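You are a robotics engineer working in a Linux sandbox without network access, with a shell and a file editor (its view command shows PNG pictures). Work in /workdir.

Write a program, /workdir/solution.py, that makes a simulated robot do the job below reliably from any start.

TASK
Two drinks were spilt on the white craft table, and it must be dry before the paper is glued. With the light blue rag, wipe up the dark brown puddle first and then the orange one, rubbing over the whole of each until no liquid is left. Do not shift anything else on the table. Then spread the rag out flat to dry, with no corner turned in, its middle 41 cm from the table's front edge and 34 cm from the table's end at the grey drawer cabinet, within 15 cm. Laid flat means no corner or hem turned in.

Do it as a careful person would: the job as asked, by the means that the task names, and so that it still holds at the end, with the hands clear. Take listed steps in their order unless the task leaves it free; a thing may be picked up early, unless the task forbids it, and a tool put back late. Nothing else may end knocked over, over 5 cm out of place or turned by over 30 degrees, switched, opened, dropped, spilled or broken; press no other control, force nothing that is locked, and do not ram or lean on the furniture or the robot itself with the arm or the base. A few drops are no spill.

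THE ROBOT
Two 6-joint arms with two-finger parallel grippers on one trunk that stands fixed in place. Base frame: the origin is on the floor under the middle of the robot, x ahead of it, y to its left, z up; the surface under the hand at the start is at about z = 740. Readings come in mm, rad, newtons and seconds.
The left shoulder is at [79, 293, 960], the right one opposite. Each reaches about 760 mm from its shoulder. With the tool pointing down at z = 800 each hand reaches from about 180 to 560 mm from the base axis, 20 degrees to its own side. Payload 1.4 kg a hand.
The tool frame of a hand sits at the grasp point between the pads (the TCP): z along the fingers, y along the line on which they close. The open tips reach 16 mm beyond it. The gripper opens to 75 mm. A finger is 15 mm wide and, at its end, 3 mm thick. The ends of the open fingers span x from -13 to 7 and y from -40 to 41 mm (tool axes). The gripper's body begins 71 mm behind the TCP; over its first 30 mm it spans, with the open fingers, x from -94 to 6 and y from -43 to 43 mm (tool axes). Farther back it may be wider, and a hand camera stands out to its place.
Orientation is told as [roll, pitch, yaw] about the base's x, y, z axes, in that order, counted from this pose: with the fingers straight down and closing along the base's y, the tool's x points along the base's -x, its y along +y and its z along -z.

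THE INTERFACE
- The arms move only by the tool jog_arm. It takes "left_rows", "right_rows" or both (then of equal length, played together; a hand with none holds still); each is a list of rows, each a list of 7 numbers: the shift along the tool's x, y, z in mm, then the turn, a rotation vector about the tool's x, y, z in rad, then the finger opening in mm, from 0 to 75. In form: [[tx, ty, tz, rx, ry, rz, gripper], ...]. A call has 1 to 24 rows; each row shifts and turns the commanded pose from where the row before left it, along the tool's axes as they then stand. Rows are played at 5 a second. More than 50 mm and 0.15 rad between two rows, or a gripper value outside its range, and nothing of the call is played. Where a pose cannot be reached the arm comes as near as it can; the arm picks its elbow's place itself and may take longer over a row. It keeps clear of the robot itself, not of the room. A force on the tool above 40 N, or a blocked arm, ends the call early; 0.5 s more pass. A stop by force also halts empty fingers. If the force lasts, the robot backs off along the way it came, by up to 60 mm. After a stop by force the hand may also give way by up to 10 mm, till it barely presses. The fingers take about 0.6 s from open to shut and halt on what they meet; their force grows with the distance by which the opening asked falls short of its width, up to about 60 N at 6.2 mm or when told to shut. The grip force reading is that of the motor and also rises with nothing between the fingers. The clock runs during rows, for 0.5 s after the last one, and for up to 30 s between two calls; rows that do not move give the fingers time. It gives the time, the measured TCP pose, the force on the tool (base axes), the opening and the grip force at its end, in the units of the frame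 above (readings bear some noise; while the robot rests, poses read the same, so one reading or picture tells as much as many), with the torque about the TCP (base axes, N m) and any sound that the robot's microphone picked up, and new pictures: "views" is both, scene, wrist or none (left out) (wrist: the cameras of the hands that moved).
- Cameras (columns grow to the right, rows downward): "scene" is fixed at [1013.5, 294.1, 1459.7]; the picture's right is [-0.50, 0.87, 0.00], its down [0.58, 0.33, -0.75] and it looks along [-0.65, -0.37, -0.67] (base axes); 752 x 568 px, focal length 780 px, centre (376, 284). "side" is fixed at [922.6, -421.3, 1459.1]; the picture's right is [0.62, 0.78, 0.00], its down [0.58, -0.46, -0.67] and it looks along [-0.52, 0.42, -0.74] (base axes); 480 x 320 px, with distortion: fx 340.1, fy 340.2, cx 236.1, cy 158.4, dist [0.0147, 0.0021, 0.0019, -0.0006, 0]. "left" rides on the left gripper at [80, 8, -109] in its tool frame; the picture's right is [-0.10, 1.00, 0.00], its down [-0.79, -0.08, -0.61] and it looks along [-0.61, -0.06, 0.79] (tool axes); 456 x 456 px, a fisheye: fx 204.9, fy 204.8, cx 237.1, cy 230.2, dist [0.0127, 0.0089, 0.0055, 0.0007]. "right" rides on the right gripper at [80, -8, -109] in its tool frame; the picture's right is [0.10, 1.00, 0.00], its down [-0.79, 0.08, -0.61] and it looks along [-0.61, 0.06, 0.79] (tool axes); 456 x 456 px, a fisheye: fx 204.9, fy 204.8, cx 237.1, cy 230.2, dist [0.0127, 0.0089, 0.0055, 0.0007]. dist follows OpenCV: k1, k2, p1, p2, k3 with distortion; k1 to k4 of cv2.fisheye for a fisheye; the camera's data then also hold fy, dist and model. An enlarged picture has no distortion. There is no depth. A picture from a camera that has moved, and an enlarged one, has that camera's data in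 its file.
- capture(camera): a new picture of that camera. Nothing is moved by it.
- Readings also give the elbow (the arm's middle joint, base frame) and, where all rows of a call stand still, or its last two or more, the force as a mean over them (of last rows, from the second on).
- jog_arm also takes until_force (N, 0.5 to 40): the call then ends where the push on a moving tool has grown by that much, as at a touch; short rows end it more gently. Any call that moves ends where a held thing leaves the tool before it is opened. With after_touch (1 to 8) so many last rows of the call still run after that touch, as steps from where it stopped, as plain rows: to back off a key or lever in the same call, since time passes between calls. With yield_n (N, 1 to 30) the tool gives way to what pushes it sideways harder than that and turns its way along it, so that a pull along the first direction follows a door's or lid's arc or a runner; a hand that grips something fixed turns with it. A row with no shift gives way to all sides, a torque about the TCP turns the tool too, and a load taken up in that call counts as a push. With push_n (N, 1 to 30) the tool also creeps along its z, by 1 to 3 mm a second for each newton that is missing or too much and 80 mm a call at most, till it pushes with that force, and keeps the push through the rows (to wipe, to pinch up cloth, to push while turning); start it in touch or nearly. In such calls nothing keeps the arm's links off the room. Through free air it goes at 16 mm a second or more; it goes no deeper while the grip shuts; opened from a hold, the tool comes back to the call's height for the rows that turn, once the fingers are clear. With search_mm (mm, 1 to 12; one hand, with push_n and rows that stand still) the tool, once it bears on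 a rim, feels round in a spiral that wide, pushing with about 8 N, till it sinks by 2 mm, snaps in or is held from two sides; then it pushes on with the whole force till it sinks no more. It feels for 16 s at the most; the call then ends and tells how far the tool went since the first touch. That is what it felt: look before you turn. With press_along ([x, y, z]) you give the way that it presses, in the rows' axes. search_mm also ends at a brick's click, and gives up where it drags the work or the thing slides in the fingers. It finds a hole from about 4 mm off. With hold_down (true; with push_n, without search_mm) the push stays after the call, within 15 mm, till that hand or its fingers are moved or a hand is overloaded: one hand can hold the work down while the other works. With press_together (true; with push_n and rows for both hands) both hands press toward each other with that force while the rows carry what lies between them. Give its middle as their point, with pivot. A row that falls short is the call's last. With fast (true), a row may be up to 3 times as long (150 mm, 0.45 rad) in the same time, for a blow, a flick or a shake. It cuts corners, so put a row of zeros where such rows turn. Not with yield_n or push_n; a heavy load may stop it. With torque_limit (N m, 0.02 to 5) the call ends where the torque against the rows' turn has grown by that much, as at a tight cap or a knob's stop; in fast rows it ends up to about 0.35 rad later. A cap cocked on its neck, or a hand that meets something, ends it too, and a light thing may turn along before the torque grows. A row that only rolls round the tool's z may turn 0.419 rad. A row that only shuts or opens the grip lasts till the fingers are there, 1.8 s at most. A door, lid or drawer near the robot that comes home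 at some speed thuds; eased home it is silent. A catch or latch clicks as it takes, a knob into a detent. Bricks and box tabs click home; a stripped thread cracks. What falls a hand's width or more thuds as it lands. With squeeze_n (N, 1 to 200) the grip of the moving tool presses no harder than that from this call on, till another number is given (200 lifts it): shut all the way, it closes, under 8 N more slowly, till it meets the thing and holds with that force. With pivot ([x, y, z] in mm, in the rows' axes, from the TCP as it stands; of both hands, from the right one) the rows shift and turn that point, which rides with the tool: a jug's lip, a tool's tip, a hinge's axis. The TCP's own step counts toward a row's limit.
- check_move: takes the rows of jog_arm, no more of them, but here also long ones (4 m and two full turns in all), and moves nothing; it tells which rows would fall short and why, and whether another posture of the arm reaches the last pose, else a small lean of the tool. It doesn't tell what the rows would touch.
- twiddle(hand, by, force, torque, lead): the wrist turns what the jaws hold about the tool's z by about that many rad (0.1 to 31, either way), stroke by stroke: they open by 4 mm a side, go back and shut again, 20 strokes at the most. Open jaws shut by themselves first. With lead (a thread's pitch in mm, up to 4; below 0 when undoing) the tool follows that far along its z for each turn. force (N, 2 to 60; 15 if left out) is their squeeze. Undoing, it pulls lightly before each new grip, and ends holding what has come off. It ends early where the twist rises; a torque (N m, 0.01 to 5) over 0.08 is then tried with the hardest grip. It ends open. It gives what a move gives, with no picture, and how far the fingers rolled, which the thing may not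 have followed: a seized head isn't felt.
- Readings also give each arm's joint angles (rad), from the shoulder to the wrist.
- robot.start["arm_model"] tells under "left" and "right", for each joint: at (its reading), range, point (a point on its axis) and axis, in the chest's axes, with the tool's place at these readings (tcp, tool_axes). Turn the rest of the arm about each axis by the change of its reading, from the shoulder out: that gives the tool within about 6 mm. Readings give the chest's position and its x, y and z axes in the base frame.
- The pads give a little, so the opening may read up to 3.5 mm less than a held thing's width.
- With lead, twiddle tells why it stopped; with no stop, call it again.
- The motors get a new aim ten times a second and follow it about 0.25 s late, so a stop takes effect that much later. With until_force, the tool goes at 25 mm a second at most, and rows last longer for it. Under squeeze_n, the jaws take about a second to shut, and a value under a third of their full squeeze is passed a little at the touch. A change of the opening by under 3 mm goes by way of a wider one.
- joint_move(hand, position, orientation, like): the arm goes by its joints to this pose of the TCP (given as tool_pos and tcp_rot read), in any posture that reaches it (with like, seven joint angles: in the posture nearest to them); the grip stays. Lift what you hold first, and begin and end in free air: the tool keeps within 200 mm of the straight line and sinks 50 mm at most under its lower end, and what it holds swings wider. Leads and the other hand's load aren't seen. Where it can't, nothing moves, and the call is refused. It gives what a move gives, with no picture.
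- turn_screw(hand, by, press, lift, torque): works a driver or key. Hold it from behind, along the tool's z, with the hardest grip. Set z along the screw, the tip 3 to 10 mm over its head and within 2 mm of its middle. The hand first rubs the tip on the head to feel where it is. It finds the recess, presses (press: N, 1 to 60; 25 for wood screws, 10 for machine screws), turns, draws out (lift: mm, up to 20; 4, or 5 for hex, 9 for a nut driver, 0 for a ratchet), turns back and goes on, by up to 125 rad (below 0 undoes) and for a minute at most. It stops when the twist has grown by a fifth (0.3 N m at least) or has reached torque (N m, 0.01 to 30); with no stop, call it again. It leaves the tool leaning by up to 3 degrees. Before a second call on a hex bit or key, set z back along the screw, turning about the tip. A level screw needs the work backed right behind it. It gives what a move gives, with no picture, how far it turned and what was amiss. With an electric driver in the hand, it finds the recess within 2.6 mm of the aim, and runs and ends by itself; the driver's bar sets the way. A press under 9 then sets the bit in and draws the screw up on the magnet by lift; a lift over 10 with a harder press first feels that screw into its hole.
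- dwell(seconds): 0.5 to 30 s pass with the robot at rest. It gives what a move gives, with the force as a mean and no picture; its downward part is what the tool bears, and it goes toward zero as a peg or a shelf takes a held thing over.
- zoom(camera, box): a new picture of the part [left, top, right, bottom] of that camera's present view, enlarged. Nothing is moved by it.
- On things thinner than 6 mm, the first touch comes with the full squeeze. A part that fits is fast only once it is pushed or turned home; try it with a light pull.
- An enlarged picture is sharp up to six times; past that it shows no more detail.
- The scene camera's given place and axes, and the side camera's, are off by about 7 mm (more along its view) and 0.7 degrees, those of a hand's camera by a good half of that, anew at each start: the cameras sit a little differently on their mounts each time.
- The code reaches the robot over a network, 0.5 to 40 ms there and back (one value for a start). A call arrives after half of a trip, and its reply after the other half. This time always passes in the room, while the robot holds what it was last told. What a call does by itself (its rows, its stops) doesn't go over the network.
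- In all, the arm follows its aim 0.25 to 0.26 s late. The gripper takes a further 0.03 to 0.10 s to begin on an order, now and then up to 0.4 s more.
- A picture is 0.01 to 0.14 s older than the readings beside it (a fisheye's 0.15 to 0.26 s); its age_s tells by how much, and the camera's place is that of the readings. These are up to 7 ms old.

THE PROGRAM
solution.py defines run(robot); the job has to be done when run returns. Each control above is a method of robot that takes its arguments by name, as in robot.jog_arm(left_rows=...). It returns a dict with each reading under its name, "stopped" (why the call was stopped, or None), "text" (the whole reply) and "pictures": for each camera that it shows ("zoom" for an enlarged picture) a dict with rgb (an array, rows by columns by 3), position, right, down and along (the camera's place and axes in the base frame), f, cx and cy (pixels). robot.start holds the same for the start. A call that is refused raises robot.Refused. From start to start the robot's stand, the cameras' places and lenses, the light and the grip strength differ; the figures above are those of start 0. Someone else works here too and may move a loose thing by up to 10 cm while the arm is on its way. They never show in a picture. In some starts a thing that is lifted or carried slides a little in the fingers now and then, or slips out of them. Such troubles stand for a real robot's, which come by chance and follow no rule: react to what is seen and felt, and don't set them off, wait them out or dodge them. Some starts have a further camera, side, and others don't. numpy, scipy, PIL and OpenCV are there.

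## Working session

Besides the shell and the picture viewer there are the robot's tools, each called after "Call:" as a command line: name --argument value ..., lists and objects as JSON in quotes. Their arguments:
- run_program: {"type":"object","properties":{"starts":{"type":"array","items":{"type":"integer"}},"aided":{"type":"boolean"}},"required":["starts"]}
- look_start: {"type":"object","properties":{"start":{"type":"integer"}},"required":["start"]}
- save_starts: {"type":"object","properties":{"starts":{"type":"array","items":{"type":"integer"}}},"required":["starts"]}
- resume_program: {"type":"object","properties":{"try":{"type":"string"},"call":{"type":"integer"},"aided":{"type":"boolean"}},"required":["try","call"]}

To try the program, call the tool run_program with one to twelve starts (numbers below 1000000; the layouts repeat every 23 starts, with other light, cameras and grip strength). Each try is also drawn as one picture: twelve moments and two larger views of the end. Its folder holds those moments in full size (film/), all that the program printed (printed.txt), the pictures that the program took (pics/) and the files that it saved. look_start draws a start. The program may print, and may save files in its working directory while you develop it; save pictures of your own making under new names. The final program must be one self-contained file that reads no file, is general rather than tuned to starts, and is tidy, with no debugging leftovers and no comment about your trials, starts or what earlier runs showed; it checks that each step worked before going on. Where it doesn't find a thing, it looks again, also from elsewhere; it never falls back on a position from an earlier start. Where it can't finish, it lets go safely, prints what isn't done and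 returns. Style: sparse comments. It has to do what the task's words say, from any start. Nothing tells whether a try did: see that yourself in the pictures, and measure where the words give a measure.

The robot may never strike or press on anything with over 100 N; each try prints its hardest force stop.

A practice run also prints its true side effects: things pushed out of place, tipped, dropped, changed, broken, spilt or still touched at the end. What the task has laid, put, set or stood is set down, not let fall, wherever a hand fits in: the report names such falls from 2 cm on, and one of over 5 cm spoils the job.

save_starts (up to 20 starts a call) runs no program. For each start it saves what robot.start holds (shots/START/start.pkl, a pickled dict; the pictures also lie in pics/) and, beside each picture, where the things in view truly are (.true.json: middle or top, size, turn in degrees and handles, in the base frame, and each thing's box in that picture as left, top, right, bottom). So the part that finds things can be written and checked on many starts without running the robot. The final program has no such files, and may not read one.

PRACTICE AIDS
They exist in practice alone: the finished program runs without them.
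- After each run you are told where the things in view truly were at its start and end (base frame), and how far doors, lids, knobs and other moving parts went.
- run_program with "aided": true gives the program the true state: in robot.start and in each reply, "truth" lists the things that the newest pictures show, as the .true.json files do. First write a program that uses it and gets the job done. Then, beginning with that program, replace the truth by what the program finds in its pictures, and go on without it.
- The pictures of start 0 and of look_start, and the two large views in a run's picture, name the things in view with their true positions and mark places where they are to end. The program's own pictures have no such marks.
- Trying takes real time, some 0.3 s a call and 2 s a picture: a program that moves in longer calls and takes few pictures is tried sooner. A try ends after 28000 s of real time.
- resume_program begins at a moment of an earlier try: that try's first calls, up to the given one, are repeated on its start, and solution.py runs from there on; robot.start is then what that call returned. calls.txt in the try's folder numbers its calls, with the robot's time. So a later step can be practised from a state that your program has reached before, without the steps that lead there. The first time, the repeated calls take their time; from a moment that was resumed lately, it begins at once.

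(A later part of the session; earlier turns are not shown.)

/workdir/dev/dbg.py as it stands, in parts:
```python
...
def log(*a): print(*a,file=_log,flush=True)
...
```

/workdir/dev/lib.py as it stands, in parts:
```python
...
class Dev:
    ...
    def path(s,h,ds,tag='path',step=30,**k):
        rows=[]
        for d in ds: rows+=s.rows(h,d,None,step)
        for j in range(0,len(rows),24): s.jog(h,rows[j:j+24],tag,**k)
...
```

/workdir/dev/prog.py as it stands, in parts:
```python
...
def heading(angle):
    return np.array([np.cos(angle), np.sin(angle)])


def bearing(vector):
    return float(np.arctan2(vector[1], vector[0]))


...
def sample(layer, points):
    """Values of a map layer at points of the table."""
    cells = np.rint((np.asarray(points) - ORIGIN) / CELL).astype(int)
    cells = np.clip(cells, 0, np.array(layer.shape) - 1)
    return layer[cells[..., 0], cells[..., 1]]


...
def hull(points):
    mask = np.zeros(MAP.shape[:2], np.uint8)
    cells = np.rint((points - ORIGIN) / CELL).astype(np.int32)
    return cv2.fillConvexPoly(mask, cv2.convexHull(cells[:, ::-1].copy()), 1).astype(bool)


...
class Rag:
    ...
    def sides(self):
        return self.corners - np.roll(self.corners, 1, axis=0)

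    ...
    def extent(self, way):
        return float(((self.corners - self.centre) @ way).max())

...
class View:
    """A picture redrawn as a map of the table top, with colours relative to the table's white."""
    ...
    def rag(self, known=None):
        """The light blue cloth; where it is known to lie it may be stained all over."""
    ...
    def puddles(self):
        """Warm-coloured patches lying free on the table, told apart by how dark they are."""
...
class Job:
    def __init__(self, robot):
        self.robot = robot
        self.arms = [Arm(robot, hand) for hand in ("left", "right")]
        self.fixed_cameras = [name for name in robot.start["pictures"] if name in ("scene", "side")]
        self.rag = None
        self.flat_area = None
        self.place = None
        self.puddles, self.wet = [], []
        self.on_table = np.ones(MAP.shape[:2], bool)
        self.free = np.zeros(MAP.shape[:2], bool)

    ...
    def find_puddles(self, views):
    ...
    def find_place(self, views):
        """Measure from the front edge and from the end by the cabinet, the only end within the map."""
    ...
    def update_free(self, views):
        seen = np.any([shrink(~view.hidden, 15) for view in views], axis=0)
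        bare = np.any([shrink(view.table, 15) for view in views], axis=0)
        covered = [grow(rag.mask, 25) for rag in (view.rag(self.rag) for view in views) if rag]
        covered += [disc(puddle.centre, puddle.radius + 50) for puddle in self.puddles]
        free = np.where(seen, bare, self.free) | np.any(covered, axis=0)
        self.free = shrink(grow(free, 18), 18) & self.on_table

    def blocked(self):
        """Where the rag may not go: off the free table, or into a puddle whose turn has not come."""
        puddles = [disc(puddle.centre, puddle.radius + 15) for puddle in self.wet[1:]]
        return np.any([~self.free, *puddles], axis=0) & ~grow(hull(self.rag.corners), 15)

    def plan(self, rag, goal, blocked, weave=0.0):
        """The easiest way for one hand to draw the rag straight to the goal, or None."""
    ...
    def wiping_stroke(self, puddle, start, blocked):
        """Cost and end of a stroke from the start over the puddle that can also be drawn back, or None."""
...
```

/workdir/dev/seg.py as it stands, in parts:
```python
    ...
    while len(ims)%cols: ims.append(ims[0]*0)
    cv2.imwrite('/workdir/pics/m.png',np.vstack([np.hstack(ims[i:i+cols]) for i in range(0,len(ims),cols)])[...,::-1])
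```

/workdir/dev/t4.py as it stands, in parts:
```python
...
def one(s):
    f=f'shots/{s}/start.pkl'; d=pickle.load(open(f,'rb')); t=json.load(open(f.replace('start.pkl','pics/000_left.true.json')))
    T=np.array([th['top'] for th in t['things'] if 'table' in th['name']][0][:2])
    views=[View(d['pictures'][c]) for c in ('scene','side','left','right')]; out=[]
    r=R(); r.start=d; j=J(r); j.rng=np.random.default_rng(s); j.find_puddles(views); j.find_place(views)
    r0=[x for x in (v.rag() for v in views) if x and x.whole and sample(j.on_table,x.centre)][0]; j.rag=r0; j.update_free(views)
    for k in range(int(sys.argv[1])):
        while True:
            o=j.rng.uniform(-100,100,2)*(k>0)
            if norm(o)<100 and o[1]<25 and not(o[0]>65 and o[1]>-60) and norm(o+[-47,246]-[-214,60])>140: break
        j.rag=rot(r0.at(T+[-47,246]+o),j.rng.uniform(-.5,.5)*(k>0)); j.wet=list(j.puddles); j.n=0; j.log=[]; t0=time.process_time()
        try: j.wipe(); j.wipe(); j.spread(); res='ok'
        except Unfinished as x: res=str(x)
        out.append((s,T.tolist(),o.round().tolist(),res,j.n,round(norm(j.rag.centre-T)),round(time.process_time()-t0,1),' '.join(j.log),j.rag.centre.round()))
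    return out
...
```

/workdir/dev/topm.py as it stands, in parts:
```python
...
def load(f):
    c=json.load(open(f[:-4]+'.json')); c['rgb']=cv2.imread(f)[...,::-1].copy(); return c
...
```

View /workdir/runs/016_start6/film.png

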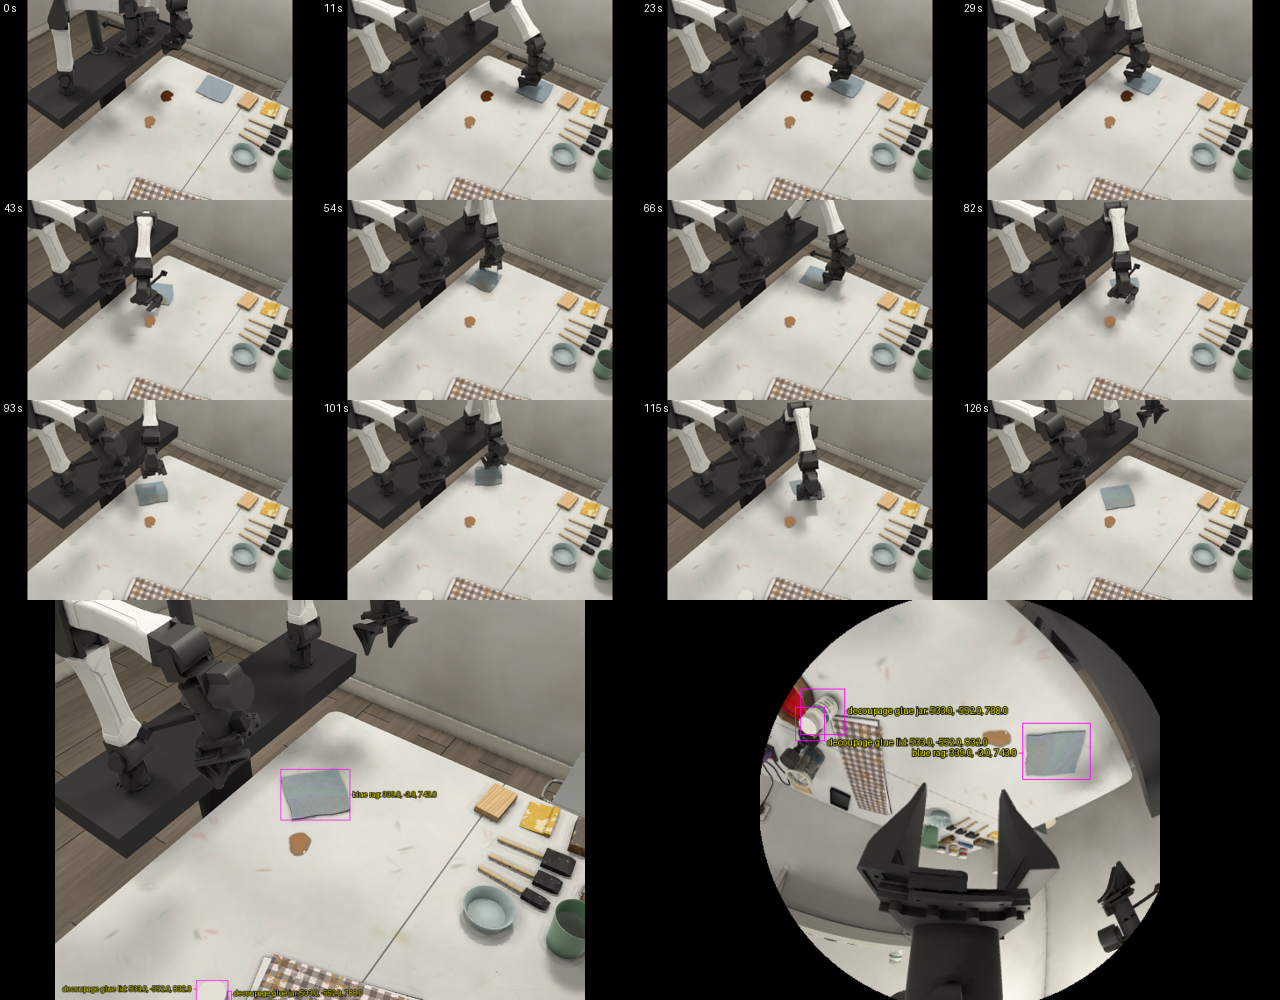

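```bash
cd /workdir && cat > /tmp/a.py <<'E'
import sys,glob,re,numpy as np
R=[]
for d in sorted(glob.glob('runs/01[256]_*')):
    th=None; o=[]
    for l in open(d+'/log.txt'):
        m=re.search(r'take_hold\((\w+) yaw=(\S+) grip=.*shift=\[(.*?)\].*True',l)
        if m: th=(m[1],float(m[2]),np.array(m[3].split(),float))
        m=re.search(r'slide.*pose=\[(.*?)\] \[(.*?)\]',l)
        if m: ang=np.array(m[2].split(),float)
        m=re.search(r'draw\((.*?)\) -> \w+ Rag.* a=(\S+)',l)
        if m and th:
            w=lambda a:(a+45)%90-45
            way=np.arctan2(th[2][1],th[2][0]); mis=w(np.degrees(way-th[1])); rot=w(float(m[2])-np.degrees(th[1])); fwd=np.sign(np.cos(way-th[1]))
            if abs(abs(th[1])-1.57)<.6: R.append((mis,rot*fwd,ang[0],fwd,th[0]=='left',np.degrees(ang[2]-th[1]))); o.append(f"{th[0][0]}{'F' if fwd>0 else 'B'}{rot*fwd:+.0f}/{ang[0]*100:+.0f}")
            th=None
    if d[5:8]=='015' or d[-1]=='6': print(d[5:],' '.join(o))
R=np.array(R)
for left in(1,0):
  for f in(1,-1):
    k=(R[:,4]==left)&(R[:,3]==f); print('left' if left else 'right',f,k.sum(),'rot*fwd mean %.1f sd %.1f roll mean %.3f sd %.3f corr %.2f'%(R[k,1].mean(),R[k,1].std(),R[k,2].mean(),R[k,2].std(),np.corrcoef(R[k,1],R[k,2])[0,1]))
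E
python /tmp/a.py; for d in runs/016*; do echo $d $(grep DISPLACE $d/log.txt|cut -c10-) $(grep "  true" $d/log.txt | tail -1 | cut -c15-) $(grep -c "False" $d/log.txt) $(grep -c "STOPPED" $d/log.txt); done
```

```text
015_start10 lF+1/+1 lB-1/+4 lF-1/+0 lB-2/+4 lF-0/+1 rB+2/-5 lB-4/+6 rB+16/-8 lB-5/+8
015_start11 lF-1/+1 lB-5/+4 lF+0/+0 lB-2/+4 lF-0/+2 rB+5/-6 rF+2/-2 rB+29/-9 rF+8/-2
015_start12 lF+0/-0 lB+4/+4 lF-0/-0 lB+8/+5 lF-0/-0 rB-22/-7 rF-6/+1 rB-7/-9 rF-5/+1
015_start13 lF+1/-1 lB+6/+4 lF+6/-2 lB+7/+4 lF-0/-3 rB+4/-7 rF+5/-2 rB+17/-12 rF+12/-4
015_start14 lF+1/-0 lB+4/+4 lF-5/-1 lB+3/+6 lF-0/-1 rB+6/-6 rF+21/-4 rB+21/-12 rF+9/-3
015_start15 lF+1/-0 lB+2/+4 lF-1/-0 lB+2/+4 lF-0/-0 rB-2/-6 rF+1/-2 rB+14/-10 rF+7/-2
015_start16 lF+1/+1 lB-1/+5 lF-4/+2 lB-4/+5 lF+1/+1 rB-4/-6 rF+2/-1 rB+4/-10 rF+3/-1
015_start17 lF+1/-0 lB-0/+4 lF-2/-0 lB+0/+4 lF+0/+0 rB-5/-6 rF+3/-0 rB+5/-10 rF+3/-1
015_start4 lF+1/+1 lB-1/+6 lF-8/+2 lB-6/+6 lF-30/+0 rB+9/-2
015_start6 lF+17/+0 lB+24/+0 lF+25/-2 lB+10/-1 lF+39/+0
015_start8 lF+0/+0 lB-2/+5 lF-1/+0 lB-2/+4 lF-0/+0 rB-21/-6 rF+1/+1 rF+4/+8 rF-0/-1
015_start9 lF-0/+0 lB+7/+5 lF+5/-2 lB+7/+7 lF+3/+0 rB+1/-1 rF+2/-2 rB-5/-7 rF+3/-1
016_start6 lF+29/-0 lB+23/+1 lF+40/+1
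left 1 91 rot*fwd mean -0.1 sd 10.8 roll mean 0.002 sd 0.013 corr -0.28
left -1 64 rot*fwd mean 2.7 sd 7.2 roll mean 0.042 sd 0.016 corr -0.52
right 1 45 rot*fwd mean 2.8 sd 5.7 roll mean -0.006 sd 0.026 corr -0.23
right -1 54 rot*fwd mean 0.4 sd 12.3 roll mean -0.062 sd 0.028 corr -0.11
runs/016_start100 [-100. 0.] ['scene', 'side'] [552.0, -47.0, 743.0] top 745.0 sides [145. 147. 142. 146.] z [745. 743. 743. 743.] 2 0
runs/016_start101 [45. 5.] ['scene', 'side'] [556.0, -56.0, 743.0] top 744.0 sides [142. 147. 141. 147.] z [744. 743. 743. 743.] 1 0
runs/016_start102 [ 55. -80.] ['scene', 'side'] [496.0, -26.0, 743.0] top 745.0 sides [146. 146. 147. 145.] z [743. 743. 743. 745.] 1 0
runs/016_start103 [ 0. -100.] ['scene', 'side'] [526.0, -61.0, 743.0] top 750.0 sides [142. 143. 146. 146.] z [743. 743. 743. 746.] 2 0
runs/016_start104 [ 0. -100.] ['scene', 'side'] [530.0, -12.0, 743.0] top 747.0 sides [147. 144. 146. 141.] z [743. 743. 743. 744.] 3 1
runs/016_start105 [-50. 0.] ['scene'] [543.0, -74.0, 743.0] top 748.0 sides [143. 144. 146. 147.] z [743. 743. 743. 745.] 0 0
runs/016_start18 [ 55. -80.] ['scene', 'side'] [537.0, -28.0, 743.0] top 745.0 sides [146. 145. 147. 142.] z [743. 743. 743. 744.] 1 0
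runs/016_start19 [ 55. -80.] ['scene'] [546.0, -44.0, 743.0] top 745.0 sides [140. 147. 146. 143.] z [744. 744. 743. 743.] 1 0
runs/016_start20 [-100. 0.] ['scene'] [523.0, -54.0, 743.0] top 748.0 sides [145. 145. 142. 144.] z [744. 743. 743. 745.] 2 0
runs/016_start21 [ 55. -80.] ['scene'] [550.0, -42.0, 743.0] top 745.0 sides [141. 145. 147. 142.] z [745. 743. 743. 743.] 1 0
runs/016_start22 [-70. -60.] ['scene'] [547.0, -49.0, 743.0] top 748.0 sides [146. 145. 147. 146.] z [743. 743. 743. 745.] 2 0
runs/016_start6 [-50. 0.] ['scene'] [339.0, -3.0, 743.0] top 746.0 sides [140. 147. 147. 147.] z [745. 743. 743. 745.] 1 0
```

```bash
cd /workdir && grep -h STOPPED runs/016*/log.txt; grep -B3 -A4 STOPPED runs/016_start104/log.txt | cut -c1-170; head -4 runs/016_start6/log.txt | cut -c1-200; cat > /tmp/a.py <<'E'
import sys; sys.path.insert(0,'dev')
from prog import *
import pickle
class R: pass
ims=[]
for s,cams in [(6,('scene','left','right')),(6,('scene','side','left','right')),(22,('scene','left','right')),(1,('scene','left','right'))]:
    d=pickle.load(open(f'shots/{s}/start.pkl','rb')); r=R(); r.start=d; j=Job(r); views=[View(d['pictures'][c]) for c in cams]
    j.find_puddles(views); ok=j.find_place(views); j.rag=[x for x in (v.rag() for v in views) if x and sample(j.on_table,x.centre)][0]; j.update_free(views); j.wet=list(j.puddles)
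    print(s,j.place,[p.centre for p in j.puddles])
    im=np.dstack([j.free*200,j.on_table*100,(~j.blocked())*200]).astype('u1')
    if s==6:
        a=np.radians(-43); j.rag=replace(j.rag,corners=np.array([337,2])+np.array([114*heading(a+np.pi/4+k*np.pi/2-np.pi) for k in range(4)])); im[hull(j.rag.corners)]=255
        b=j.blocked(); p=j.puddles[0]
        for turn in np.arange(16)*np.pi/8:
            way=heading(bearing(j.rag.sides[0])+turn); st=p.centre+way*(p.radius+j.rag.extent(way)+35); w=j.wiping_stroke(p,st,b)
            print(st.round(),w and round(w[0],2),bool(j.plan(j.rag,st,b)),end=' | ')
        print()
    ims.append(im[:400,130:600][::-1,::-1])
cv2.imwrite('pics/m.png',np.vstack([np.hstack(ims[:2]),np.hstack(ims[2:])]))
E
python /tmp/a.py
```

```text
STOPPED stopped in row 12 (left hand): the arm was blocked (arm near the robot's body); the commanded pose is now the measured one
  27.5 draw_beside(brown) -> [316, 32] 
          true [489.0, 118.0, 743.0] top 746.0 sides [147. 147. 147. 147.] z [746. 743. 743. 744.]
  35.0 take_hold(left yaw=0.06 grip=[424. 100.] shift=[-166.  -88.] e=0.09) -> True 
STOPPED stopped in row 12 (left hand): the arm was blocked (arm near the robot's body); the commanded pose is now the measured one
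REACH left hand out of reach, approached as far as the arm can: row 12 (row 12: the arm would meet the robot's body; short by 13.0 mm and 0.0 rad)
  38.1 slide([[248, 7]]) -> False pose=[289.  16. 746.] [-0.01 -0.06  0.06]
          true [346.0, 32.0, 743.0] top 746.0 sides [146. 147. 147. 144.] z [746. 743. 743. 743.]
  39.6 draw([316, 32],0) -> True Rag c=[348.  34.] s=[158. 165.] a=3 A=253 b=2.15 cr=3028 
          true [539.0, 216.0, 743.0] top 746.0 sides [146. 147. 147. 147.] z [746. 743. 743. 743.]
   5.2 find_rag([view,view,view]) -> None Rag c=[533. 213.] s=[156. 152.] a=1 A=239 b=1.67 cr=52 W
   5.2 survey() -> None place=[579. -57.] [('brown', array([362.,  20.]), 38), ('orange', array([ 390., -165.]), 32)] flat=236 longest=165
DISPLACE [-50.   0.] ['scene']
6 [579.36812118 -56.87228798] [array([362.,  20.]), array([ 390., -165.])]
[257. -93.] None False | [ 299. -147.] None False | [ 369. -167.] None False | [ 436. -143.] None False | [475. -85.] None False | [529. -43.] None False | [549.  27.] None False | [525.  94.] None False | [467. 133.] -0.08 True | [425. 187.] None False | [355. 207.] None False | [288. 183.] None False | [249. 125.] None False | [195.  83.] None False | [175.  13.] None False | [199. -54.] None False | 
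6 [579.36167544 -44.95275707] [array([363.5,  23.5]), array([ 395.5, -158. ])]
[259. -89.] None False | [ 301. -144.] None False | [ 370. -163.] None False | [ 437. -139.] None False | [476. -81.] None False | [531. -39.] None False | [550.  30.] None False | [526.  97.] None False | [468. 136.] -0.08 True | [426. 191.] None False | [357. 210.] None False | [290. 186.] None False | [251. 128.] None False | [196.  86.] None False | [177.  17.] None False | [201. -50.] None False | 
22 None [array([331.,  40.]), array([ 357.52053833, -144.04109192])]
1 [571.          40.05451682] [array([322.,  93.]), array([357.52053833, -88.04109955])]
```

View /workdir/pics/m.png

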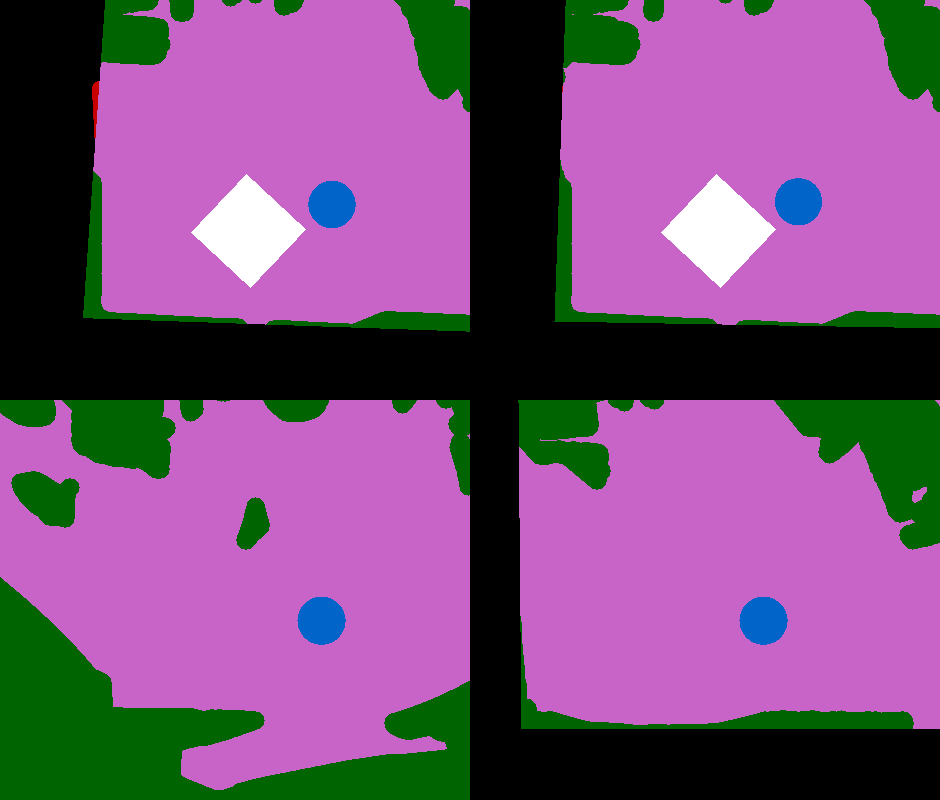

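```bash
cd /workdir && wc -l dev/*.py && cat dev/mk.sh && cat dev/job.py
```

```text
    57 dev/arm4.py
    45 dev/dbg.py
    32 dev/e1.py
    25 dev/e2.py
    60 dev/e3.py
    16 dev/e4.py
    14 dev/ends.py
    22 dev/geo.py
   454 dev/job.py
    54 dev/lib.py
    10 dev/mont.py
   746 dev/prog.py
    20 dev/res.py
    14 dev/rot.py
    25 dev/seg.py
   713 dev/sol_012.py
   775 dev/sol_015.py
    32 dev/stat.py
    27 dev/t1.py
    29 dev/t2.py
    32 dev/t3.py
    39 dev/t4.py
    11 dev/topm.py
    13 dev/var.py
   292 dev/vision.py
  3557 total
cd /workdir; cat dev/vision.py dev/job.py > dev/prog.py; cat dev/prog.py "$@" > solution.py


def frame(pose):
    """TCP position and tool axes of a pose (fingertip x, y, z, roll, pitch, yaw)."""
    axes = Rotation.from_euler("xyz", pose[3:]).as_matrix() @ TOOL_DOWN
    return pose[:3] - axes @ TIP, axes


class Arm:
    def __init__(self, robot, hand):
        self.robot, self.hand, self.reading = robot, hand, robot.start
        model = robot.start["arm_model"][hand]
        joints = np.array(model["point"])
        self.base = joints[0, :2] + robot.start["chest position"][:2]
        self.shoulder = np.array([norm(joints[1, :2] - joints[0, :2]), joints[1, 2] + robot.start["chest position"][2]])
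        self.length = norm(joints[3] - joints[1]) + norm(joints[4] - joints[3])
        self.wrist = TOOL_DOWN @ (np.array(model["tool_axes"]) @ (joints[4] - model["tcp"]) - TIP)
        self.aim = self.pose()
        self.parked = False

    def pose(self):
        angles = np.array(self.reading[f"{self.hand}_tcp_rot"], float)
        axes = Rotation.from_euler("xyz", angles).as_matrix() @ TOOL_DOWN
        return np.concatenate([self.reading[f"{self.hand}_tool_pos"] + axes @ TIP, angles])

    def tilt_for(self, point, yaw, height=HOVER_Z):
        """The least outward tilt of the fingers with which they reach a point."""
        tilts = np.arange(0, MAX_TILT + 0.01, 0.025)
        ahead = self.wrist[0] * np.cos(tilts) - self.wrist[2] * np.sin(tilts)
        up = self.wrist[0] * np.sin(tilts) + self.wrist[2] * np.cos(tilts)
        out = np.linalg.norm(point - self.base + ahead[:, None] * heading(yaw), axis=1)
        fits = np.hypot(out - self.shoulder[0], height + up - self.shoulder[1]) < 0.96 * self.length
        return float(tilts[fits.argmax()]) if fits.any() else np.inf

    def follow(self, poses, pressing=False):
        """Play the steps between successive poses; False if the robot stopped early."""
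        frames = [frame(pose) for pose in poses]
        rows = [[*(axes.T @ (end - start)).tolist(), *Rotation.from_matrix(axes.T @ turned).as_rotvec().tolist(), OPENING]
                for (start, axes), (end, turned) in zip(frames, frames[1:])]
        self.parked = False
        for first in range(0, len(rows), 24):
            options = {"push_n": PUSH_N, "press_along": (-frames[first][1][2]).tolist()} if pressing else {}
            self.reading = self.robot.jog_arm(**{f"{self.hand}_rows": rows[first:first + 24]}, **options)
            if self.reading["stopped"]:
                self.aim = self.pose()
                return False
        self.aim = np.concatenate([self.pose()[:3], poses[-1][3:]])
        return True

    def move(self, point, height, yaw, tilt, step=40.0):
        goal = np.array([*point, height, 0, -tilt, yaw])
        for _ in range(3):
            way = goal - self.pose()
            count = int(max(norm(way[:3]) / step, np.abs(way[3:]).sum() / 0.14)) + 1
            self.follow(np.linspace(self.pose(), goal, count + 1))
            if norm(goal[:3] - self.pose()[:3]) < 15:
                return
        raise Unfinished(f"the {self.hand} hand is held up on its way")

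    def lift(self):
        height = HOVER_Z + 20 - self.aim[2]
        if height > 15:
            self.follow(np.linspace(self.aim, self.aim + [0, 0, height, 0, 0, 0], 6))

    def park(self):
        if not self.parked:
            self.lift()
            self.move(self.base * [1, 0.9] + [270, 0], PARK_Z, -0.5 * np.sign(self.base[1]), 0.3)
            self.parked = True

    def look_at(self, point):
        """Hold the hand's camera above a point, as near as the arm gets."""
        yaw = bearing(point - self.base)
        while self.tilt_for(point, yaw, LOOK_Z) > 0.45:
            point = point - 10 * heading(yaw)
        self.lift()
        self.move(point, LOOK_Z, yaw, max(0.25, self.tilt_for(point, yaw, LOOK_Z)))

    def press(self, point, yaw):
        """Set the fingertips down; False if they come to rest on something else than the table."""
        self.move(point, TABLE_Z + 20, yaw, min(self.tilt_for(point, yaw), MAX_TILT), step=15)
        for _ in range(4):
            height = self.aim[2]
            self.follow([self.aim] * 5, pressing=True)
            if height - self.aim[2] < 4 and self.aim[2] < TABLE_Z + 15:
                return True
        return False

    def slide(self, points):
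        """Draw the pressing fingertips through points of the table."""
        yaw, poses = self.aim[5], [self.aim]
        for point in points:
            count = int(norm(point - poses[-1][:2]) / 18) + 1
            for spot in np.linspace(poses[-1][:2], point, count + 1)[1:]:
                pitch = np.clip(-min(self.tilt_for(spot, yaw), MAX_TILT), poses[-1][4] - 0.1, poses[-1][4] + 0.1)
                poses.append(np.array([*spot, self.aim[2], 0, pitch, yaw]))
        return self.follow(poses, pressing=True)


@dataclass
class Stroke:
    arm: Arm
    yaw: float
    grip: np.ndarray
    shift: np.ndarray
    effort: float

    def tips(self):
        return self.grip + np.outer([-1, 1], heading(self.yaw + np.pi / 2)) * (OPENING / 2 + 2)


def agreed(points, within):
    """Indices of the largest group of points that lie close together."""
    groups = [[i for i, other in enumerate(points) if norm(other - point) < within] for point in points]
    return max(groups, key=len, default=[])


class Job:
    def __init__(self, robot):
        self.robot = robot
        self.arms = [Arm(robot, hand) for hand in ("left", "right")]
        self.fixed_cameras = [name for name in robot.start["pictures"] if name in ("scene", "side")]
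        self.rag = None
        self.flat_area = None
        self.place = None
        self.puddles, self.wet = [], []
        self.on_table = np.ones(MAP.shape[:2], bool)
        self.free = np.zeros(MAP.shape[:2], bool)

    def view(self, camera):
        return View(self.robot.capture(camera=camera)["pictures"][camera])

    def enlarged(self, camera, point):
        picture = self.robot.start["pictures"][camera]
        column, row, _ = project(picture, np.append(point, TABLE_Z))
        half = 130 * picture["f"] / norm(picture["position"] - np.append(point, TABLE_Z))
        height, width = picture["rgb"].shape[:2]
        box = np.clip([column - half, row - half, column + half, row + half], 0, [width, height] * 2)
        return View(self.robot.zoom(camera=camera, box=box.astype(int).tolist())["pictures"]["zoom"])

    def use(self, arm):
        for other in self.arms:
            if other is not arm:
                other.park()
        return arm

    def look_at(self, point):
        arm = self.use(min(self.arms, key=lambda arm: norm(point - arm.base) + 250 * arm.parked))
        arm.look_at(point)
        return self.view(arm.hand)

    def search_views(self):
        """Ever more views of the table: first with the hands out of the way, then from above its parts."""
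        self.use(None)
        yield [self.view(camera) for camera in self.fixed_cameras + [arm.hand for arm in self.arms]]
        for arm in self.arms:
            for point in arm.base * [1, 0.5] + np.array([[400, 0], [200, 0]]):
                yield [self.look_at(point)]

    def survey(self):
        """Find the puddles, the drying place, the rag and the free part of the table."""
        pictures = self.robot.start["pictures"]
        views = [View(pictures[camera]) for camera in self.fixed_cameras + [arm.hand for arm in self.arms]]
        more = self.search_views()
        while not (self.find_puddles(views) and self.find_place(views)):
            further = next(more, None)
            if further is None:
                raise Unfinished("the puddles or the table's edges were not found")
            views += further
        self.wet = list(self.puddles)
        self.find_rag(views)
        rags = [self.rag] + [rag for rag in (view.rag(self.rag) for view in views[:len(self.fixed_cameras)])
                             if rag and rag.whole]
        self.flat_area = np.median([rag.area for rag in rags])
        self.rag.longest = 1.08 * np.median([norm(side) for rag in rags for side in rag.sides])
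        self.update_free(views)

    def find_puddles(self, views):
        seen = [puddle for view in views for puddle in view.puddles()]
        self.puddles = []
        for name in ("brown", "orange"):
            alike = [puddle for puddle in seen if puddle.name == name]
            group = [alike[i] for i in agreed([puddle.centre for puddle in alike], 60)]
            if len(group) < 2:
                return False
            self.puddles.append(Puddle(name, np.median([puddle.centre for puddle in group], axis=0),
                                       np.median([puddle.radius for puddle in group])))
        return True

    def find_place(self, views):
        """Measure from the front edge and from the end by the cabinet, the only end within the map."""
        middle = np.mean([puddle.centre for puddle in self.puddles], axis=0)
        edges = []
        for outward in np.array([[-1.0, 0], [0, 1.0]]):
            lines = [(normal, distance - normal @ middle)
                     for length, normal, distance in (view.edge(outward) for view in views) if length > 200]
            group = [lines[i] for i in agreed([gap for _, gap in lines], 40)]
            if len(group) < 2:
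                return False
            normal = unit(np.median([normal for normal, _ in group], axis=0))
            edges.append((normal, np.median([gap for _, gap in group]) + normal @ middle))
        normals, distances = (np.array(part) for part in zip(*edges))
        self.place = np.linalg.solve(normals, distances - [FROM_FRONT, FROM_END])
        self.on_table = (MAP @ normals.T < distances + 20).all(axis=-1)
        return True

    def find_rag(self, views=()):
        """Spot the rag in any view, then take its outline from close above."""
        more = self.search_views()
        while views is not None:
            for rag in [view.rag(self.rag) for view in views]:
                if rag and sample(self.on_table, rag.centre):
                    rag = self.look_at(rag.centre).rag(rag)
                    if rag:
                        self.rag = rag
                        return
            views = next(more, None)
        raise Unfinished("the rag was not found")

    def update_free(self, views):
        seen = np.any([shrink(~view.hidden, 15) for view in views], axis=0)
        bare = np.any([shrink(view.table, 15) for view in views], axis=0)
        covered = [grow(rag.mask, 25) for rag in (view.rag(self.rag) for view in views) if rag]
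        covered += [disc(puddle.centre, puddle.radius + 50) for puddle in self.puddles]
        free = np.where(seen, bare, self.free) | np.any(covered, axis=0)
        self.free = shrink(grow(free, 18), 18) & self.on_table

    def blocked(self):
        """Where the rag may not go: off the free table, or into a puddle whose turn has not come."""
        puddles = [disc(puddle.centre, puddle.radius + 15) for puddle in self.wet[1:]]
        return np.any([~self.free, *puddles], axis=0) & ~grow(hull(self.rag.corners), 15)

    def plan(self, rag, goal, blocked, weave=0.0):
        """The easiest way for one hand to draw the rag straight to the goal, or None."""
        shift = goal - rag.centre
        way = unit(shift)
        strokes = []
        for side in rag.sides:
            along = unit(side)
            normal = -square_to(along)
            if normal @ way < 0.6:
                continue
            slack = max(rag.extent(along) - HEM - OPENING / 2 - 6, 0)
            grip = rag.centre + normal * (rag.extent(normal) - HEM) + along * slack * np.clip(2 * way @ along, -1, 1)
            for arm in self.arms:
                outward = [bearing(point - arm.base) for point in (grip, grip + shift)]
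                yaw = np.mean(outward) + wrap(bearing(normal) - np.mean(outward), np.pi)
                tilts = [arm.tilt_for(point, yaw) for point in (grip, grip + shift)]
                limit = MAX_TILT if heading(yaw) @ way > 0 else MAX_TILT_INWARD
                if max(tilts) <= limit + 0.01 and np.abs(yaw - np.array(outward)).max() < 1.85:
                    effort = sum(tilts) + (1 - normal @ way) + 0.05 * arm.parked
                    strokes.append(Stroke(arm, yaw, grip, shift, effort))
        across = weave * square_to(way)
        moves = (0 * shift, shift, shift / 2 + across, shift / 2 - across, shift + across, shift - across)
        if not strokes or blocked[hull(np.vstack([rag.corners + move for move in moves]))].any():
            return None
        return min(strokes, key=lambda stroke: stroke.effort)

    def line_up(self, stroke):
        """Hover over the hem and correct the stroke by what the hand's own camera sees."""
        arm, offset = self.use(stroke.arm), stroke.grip - self.rag.centre
        rag, goal = self.rag, self.rag.centre + stroke.shift
        for _ in range(3):
            arm.move(stroke.grip, HOVER_Z, stroke.yaw, min(arm.tilt_for(stroke.grip, stroke.yaw), MAX_TILT))
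            view = self.view(arm.hand)
            last, rag = rag, view.rag(rag)
            if rag is None or norm(rag.centre - self.rag.centre) > 60:
                return None
            stroke.yaw += wrap(bearing(rag.sides[0]) - stroke.yaw, np.pi / 2)
            normal = heading(stroke.yaw) * np.sign(heading(stroke.yaw) @ offset)
            stroke.grip = rag.centre + offset + normal * (rag.extent(normal) - HEM - normal @ offset)
            if norm(rag.centre - last.centre) < 25:
                break
        depth = depth_inside(rag.mask)
        while sample(depth, stroke.tips()).min() < HEM - 3 and norm(stroke.grip - rag.centre) > 10:
            stroke.grip = stroke.grip + 2 * unit(rag.centre - stroke.grip)
        for puddle, seen in product(self.wet[:1], view.puddles()):
            if norm(seen.centre - puddle.centre) < 50 and seen.radius > 0.8 * puddle.radius:
                goal = goal + seen.centre - puddle.centre
                puddle.centre = seen.centre
        stroke.shift = goal - rag.centre
        return rag

    def take_hold(self, stroke):
        """Press the fingertips on the rag's leading hem; False if the rag is not under them."""
        rag = self.line_up(stroke)
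        if rag and stroke.arm.press(stroke.grip, stroke.yaw):
            if self.view(stroke.arm.hand).table[shrink(rag.mask, 15)].mean() < 0.1:
                self.rag = rag
                return True
        stroke.arm.lift()
        self.find_rag([self.view(stroke.arm.hand)])
        return False

    def draw(self, goal, weave=0.0):
        """One stroke of the rag, weaving over the puddle if asked; True if the rag came along."""
        stroke = self.plan(self.rag, goal, self.blocked(), weave)
        if stroke is None or not self.take_hold(stroke):
            return False
        way, goal = unit(stroke.shift), self.rag.centre + stroke.shift
        points = []
        if weave:
            puddle = self.wet[0]
            for count, distance in enumerate(np.arange(-puddle.radius - 6, puddle.radius + 7, 12)):
                points.append(puddle.centre + distance * way + (-1) ** count * weave * square_to(way))
        stroke.arm.slide(points + [stroke.grip + stroke.shift + LAG * way])
        stroke.arm.lift()
        view, self.rag = self.view(stroke.arm.hand), self.rag.at(goal)
        rag = view.rag(self.rag)
        if rag and norm(rag.centre - goal) < 45:
            self.rag = rag
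        else:
            self.find_rag([view])
        return norm(self.rag.centre - goal) < 45

    def route(self, goals):
        """The next stop on the way to the first goal that one stroke, or else two, can reach."""
        blocked, start = self.blocked(), self.rag.centre
        for goal in goals:
            if self.plan(self.rag, goal, blocked):
                return goal, True
        stops = MAP[::15, ::15][shrink(~blocked, 70)[::15, ::15]]
        stops = [stop for stop in stops if norm(stop - start) > 40 and self.plan(self.rag, stop, blocked)]
        for goal in goals:
            for stop in sorted(stops, key=lambda stop: norm(stop - start) + norm(goal - stop)):
                if norm(goal - stop) > 40 and self.plan(self.rag.at(stop), goal, blocked):
                    return stop, False
        raise Unfinished("there is no free way for the rag")

    def wiping_stroke(self, puddle, start, blocked):
        """Cost and end of a stroke from the start over the puddle that can also be drawn back, or None."""
        way = unit(puddle.centre - start)
        for overshoot in (40, 25, 10):
            end = puddle.centre + way * (puddle.radius + overshoot + HEM - self.rag.extent(way))
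            there = self.plan(self.rag.at(start), end, blocked, WEAVE)
            back = there and self.plan(self.rag.at(end), start, blocked)
            if back:
                return there.effort + back.effort - overshoot / 125, end
        return None

    def draw_beside(self, puddle):
        """Get the rag ready for a stroke over the puddle, clear of it; returns where that stroke ends."""
        for attempt in range(10):
            blocked, here, options = self.blocked(), self.rag.centre, []
            for turn in np.arange(16) * np.pi / 8:
                way = heading(bearing(self.rag.sides[0]) + turn)
                start = puddle.centre + way * (puddle.radius + self.rag.extent(way) + 35)
                stroke = self.wiping_stroke(puddle, start, blocked)
                if stroke:
                    options.append((stroke[0] + norm(start - here) / 500, start))
            options.sort(key=lambda option: option[0])
            gap = norm(puddle.centre - here) - puddle.radius - self.rag.extent(unit(puddle.centre - here))
            stroke = 10 < gap < 100 and self.wiping_stroke(puddle, here, blocked)
            if stroke and (not options or stroke[0] < options[0][0] + 0.3 * (attempt + 1)):
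                return stroke[1]
            self.draw(self.route([start for _, start in options if norm(start - here) > 15])[0])
        raise Unfinished("the rag does not follow the fingers")

    def rub(self, puddle, weave):
        for _ in range(4):
            if self.draw(self.draw_beside(puddle), weave):
                return
        raise Unfinished("the rag does not follow the fingers")

    def leftover(self, puddle):
        """A point where liquid may be left on or around a puddle's place; None if all is seen to be dry."""
        self.draw_beside(puddle)
        views = [self.look_at(puddle.centre)] + [self.view(camera) for camera in self.fixed_cameras]
        self.update_free(views)
        zone = disc(puddle.centre, puddle.radius + 90) & ~grow(self.blocked(), 20)
        zone |= disc(puddle.centre, puddle.radius + 20)
        masks = [view.liquid(puddle, zone) for view in views + [self.enlarged("scene", puddle.centre)]]
        masks = [mask for mask in masks if mask is not None]
        if not masks:
            return puddle.centre
        points = MAP[max(masks, key=area_of)]
        if len(points) < 3:
            return None
        return points[np.linalg.norm(points - points.mean(axis=0), axis=1).argmin()]

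    def wipe(self):
        """Take up the next puddle in a straight stroke, then rub over its whole place until nothing is left."""
        puddle = self.wet[0]
        self.rub(puddle, 0.0)
        for _ in range(5):
            self.rub(puddle, WEAVE)
            left = self.leftover(puddle)
            if left is None:
                self.wet.remove(puddle)
                return
            puddle.centre = left
        raise Unfinished("some liquid is left")

    def draw_to_place(self):
        """Draw the rag as near to its drying place as the hands reach."""
        offsets = 10.0 * np.mgrid[-9:10, -9:10].reshape(2, -1).T
        goals = [self.place + offset for offset in sorted(offsets, key=norm) if norm(offset) < 100]
        for _ in range(8):
            stop, last = self.route(goals)
            if last and (norm(stop - self.rag.centre) < 25 or self.draw(stop)):
                return
            if not last:
                self.draw(stop)
        raise Unfinished("the rag does not follow the fingers")

    def is_flat(self):
        """Whether the rag shows its full area, four sharp corners and no ridge."""
        self.use(None)
        rags = [self.view(camera).rag(self.rag) for camera in self.fixed_cameras]
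        rags = [rag for rag in rags if rag and rag.whole]
        if not rags:
            self.find_rag([self.look_at(self.rag.centre)])
            rags = [self.rag]
        self.rag = max(rags, key=lambda rag: rag.area)
        return self.rag.area > 0.88 * self.flat_area and self.rag.bluntness() < 2.5 and self.rag.creased < 300

    def smooth(self):
        """Draw the rag by its other hems in turn, which pulls out ridges and unrolls a tucked-in hem."""
        inward = min((unit(side) for side in self.rag.sides), key=lambda way: way[0])
        for shift in (190 * inward, 120 * square_to(inward), -150 * square_to(inward)):
            for share in (1.0, 0.7, 0.4):
                goal = self.rag.centre + share * shift
                if self.plan(self.rag, goal, self.blocked()):
                    self.draw(goal)
                    break

    def spread(self):
        for attempt in range(4):
            if attempt:
                self.smooth()
            self.draw_to_place()
            if self.is_flat() and norm(self.rag.centre - self.place) < 0.8 * PLACE_TOLERANCE:
                return
        raise Unfinished("it does not lie flat at its place")


def run(robot):
    job = Job(robot)
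    steps = [("find the rag, the puddles and the drying place", job.survey),
             ("wipe up the brown puddle", job.wipe),
             ("wipe up the orange puddle", job.wipe),
             ("spread the rag out", job.spread)]
    try:
        while steps:
            steps[0][1]()
            steps.pop(0)
        print("Both puddles are wiped up and the rag lies flat at its place.")
    except (Unfinished, robot.Refused) as problem:
        print(f"Not done: {'; '.join(name for name, _ in steps)} ({problem}).")
    for arm in job.arms:
        try:
            arm.park()
        except (Unfinished, robot.Refused) as problem:
            print(f"The {arm.hand} hand is not parked ({problem}).")
```

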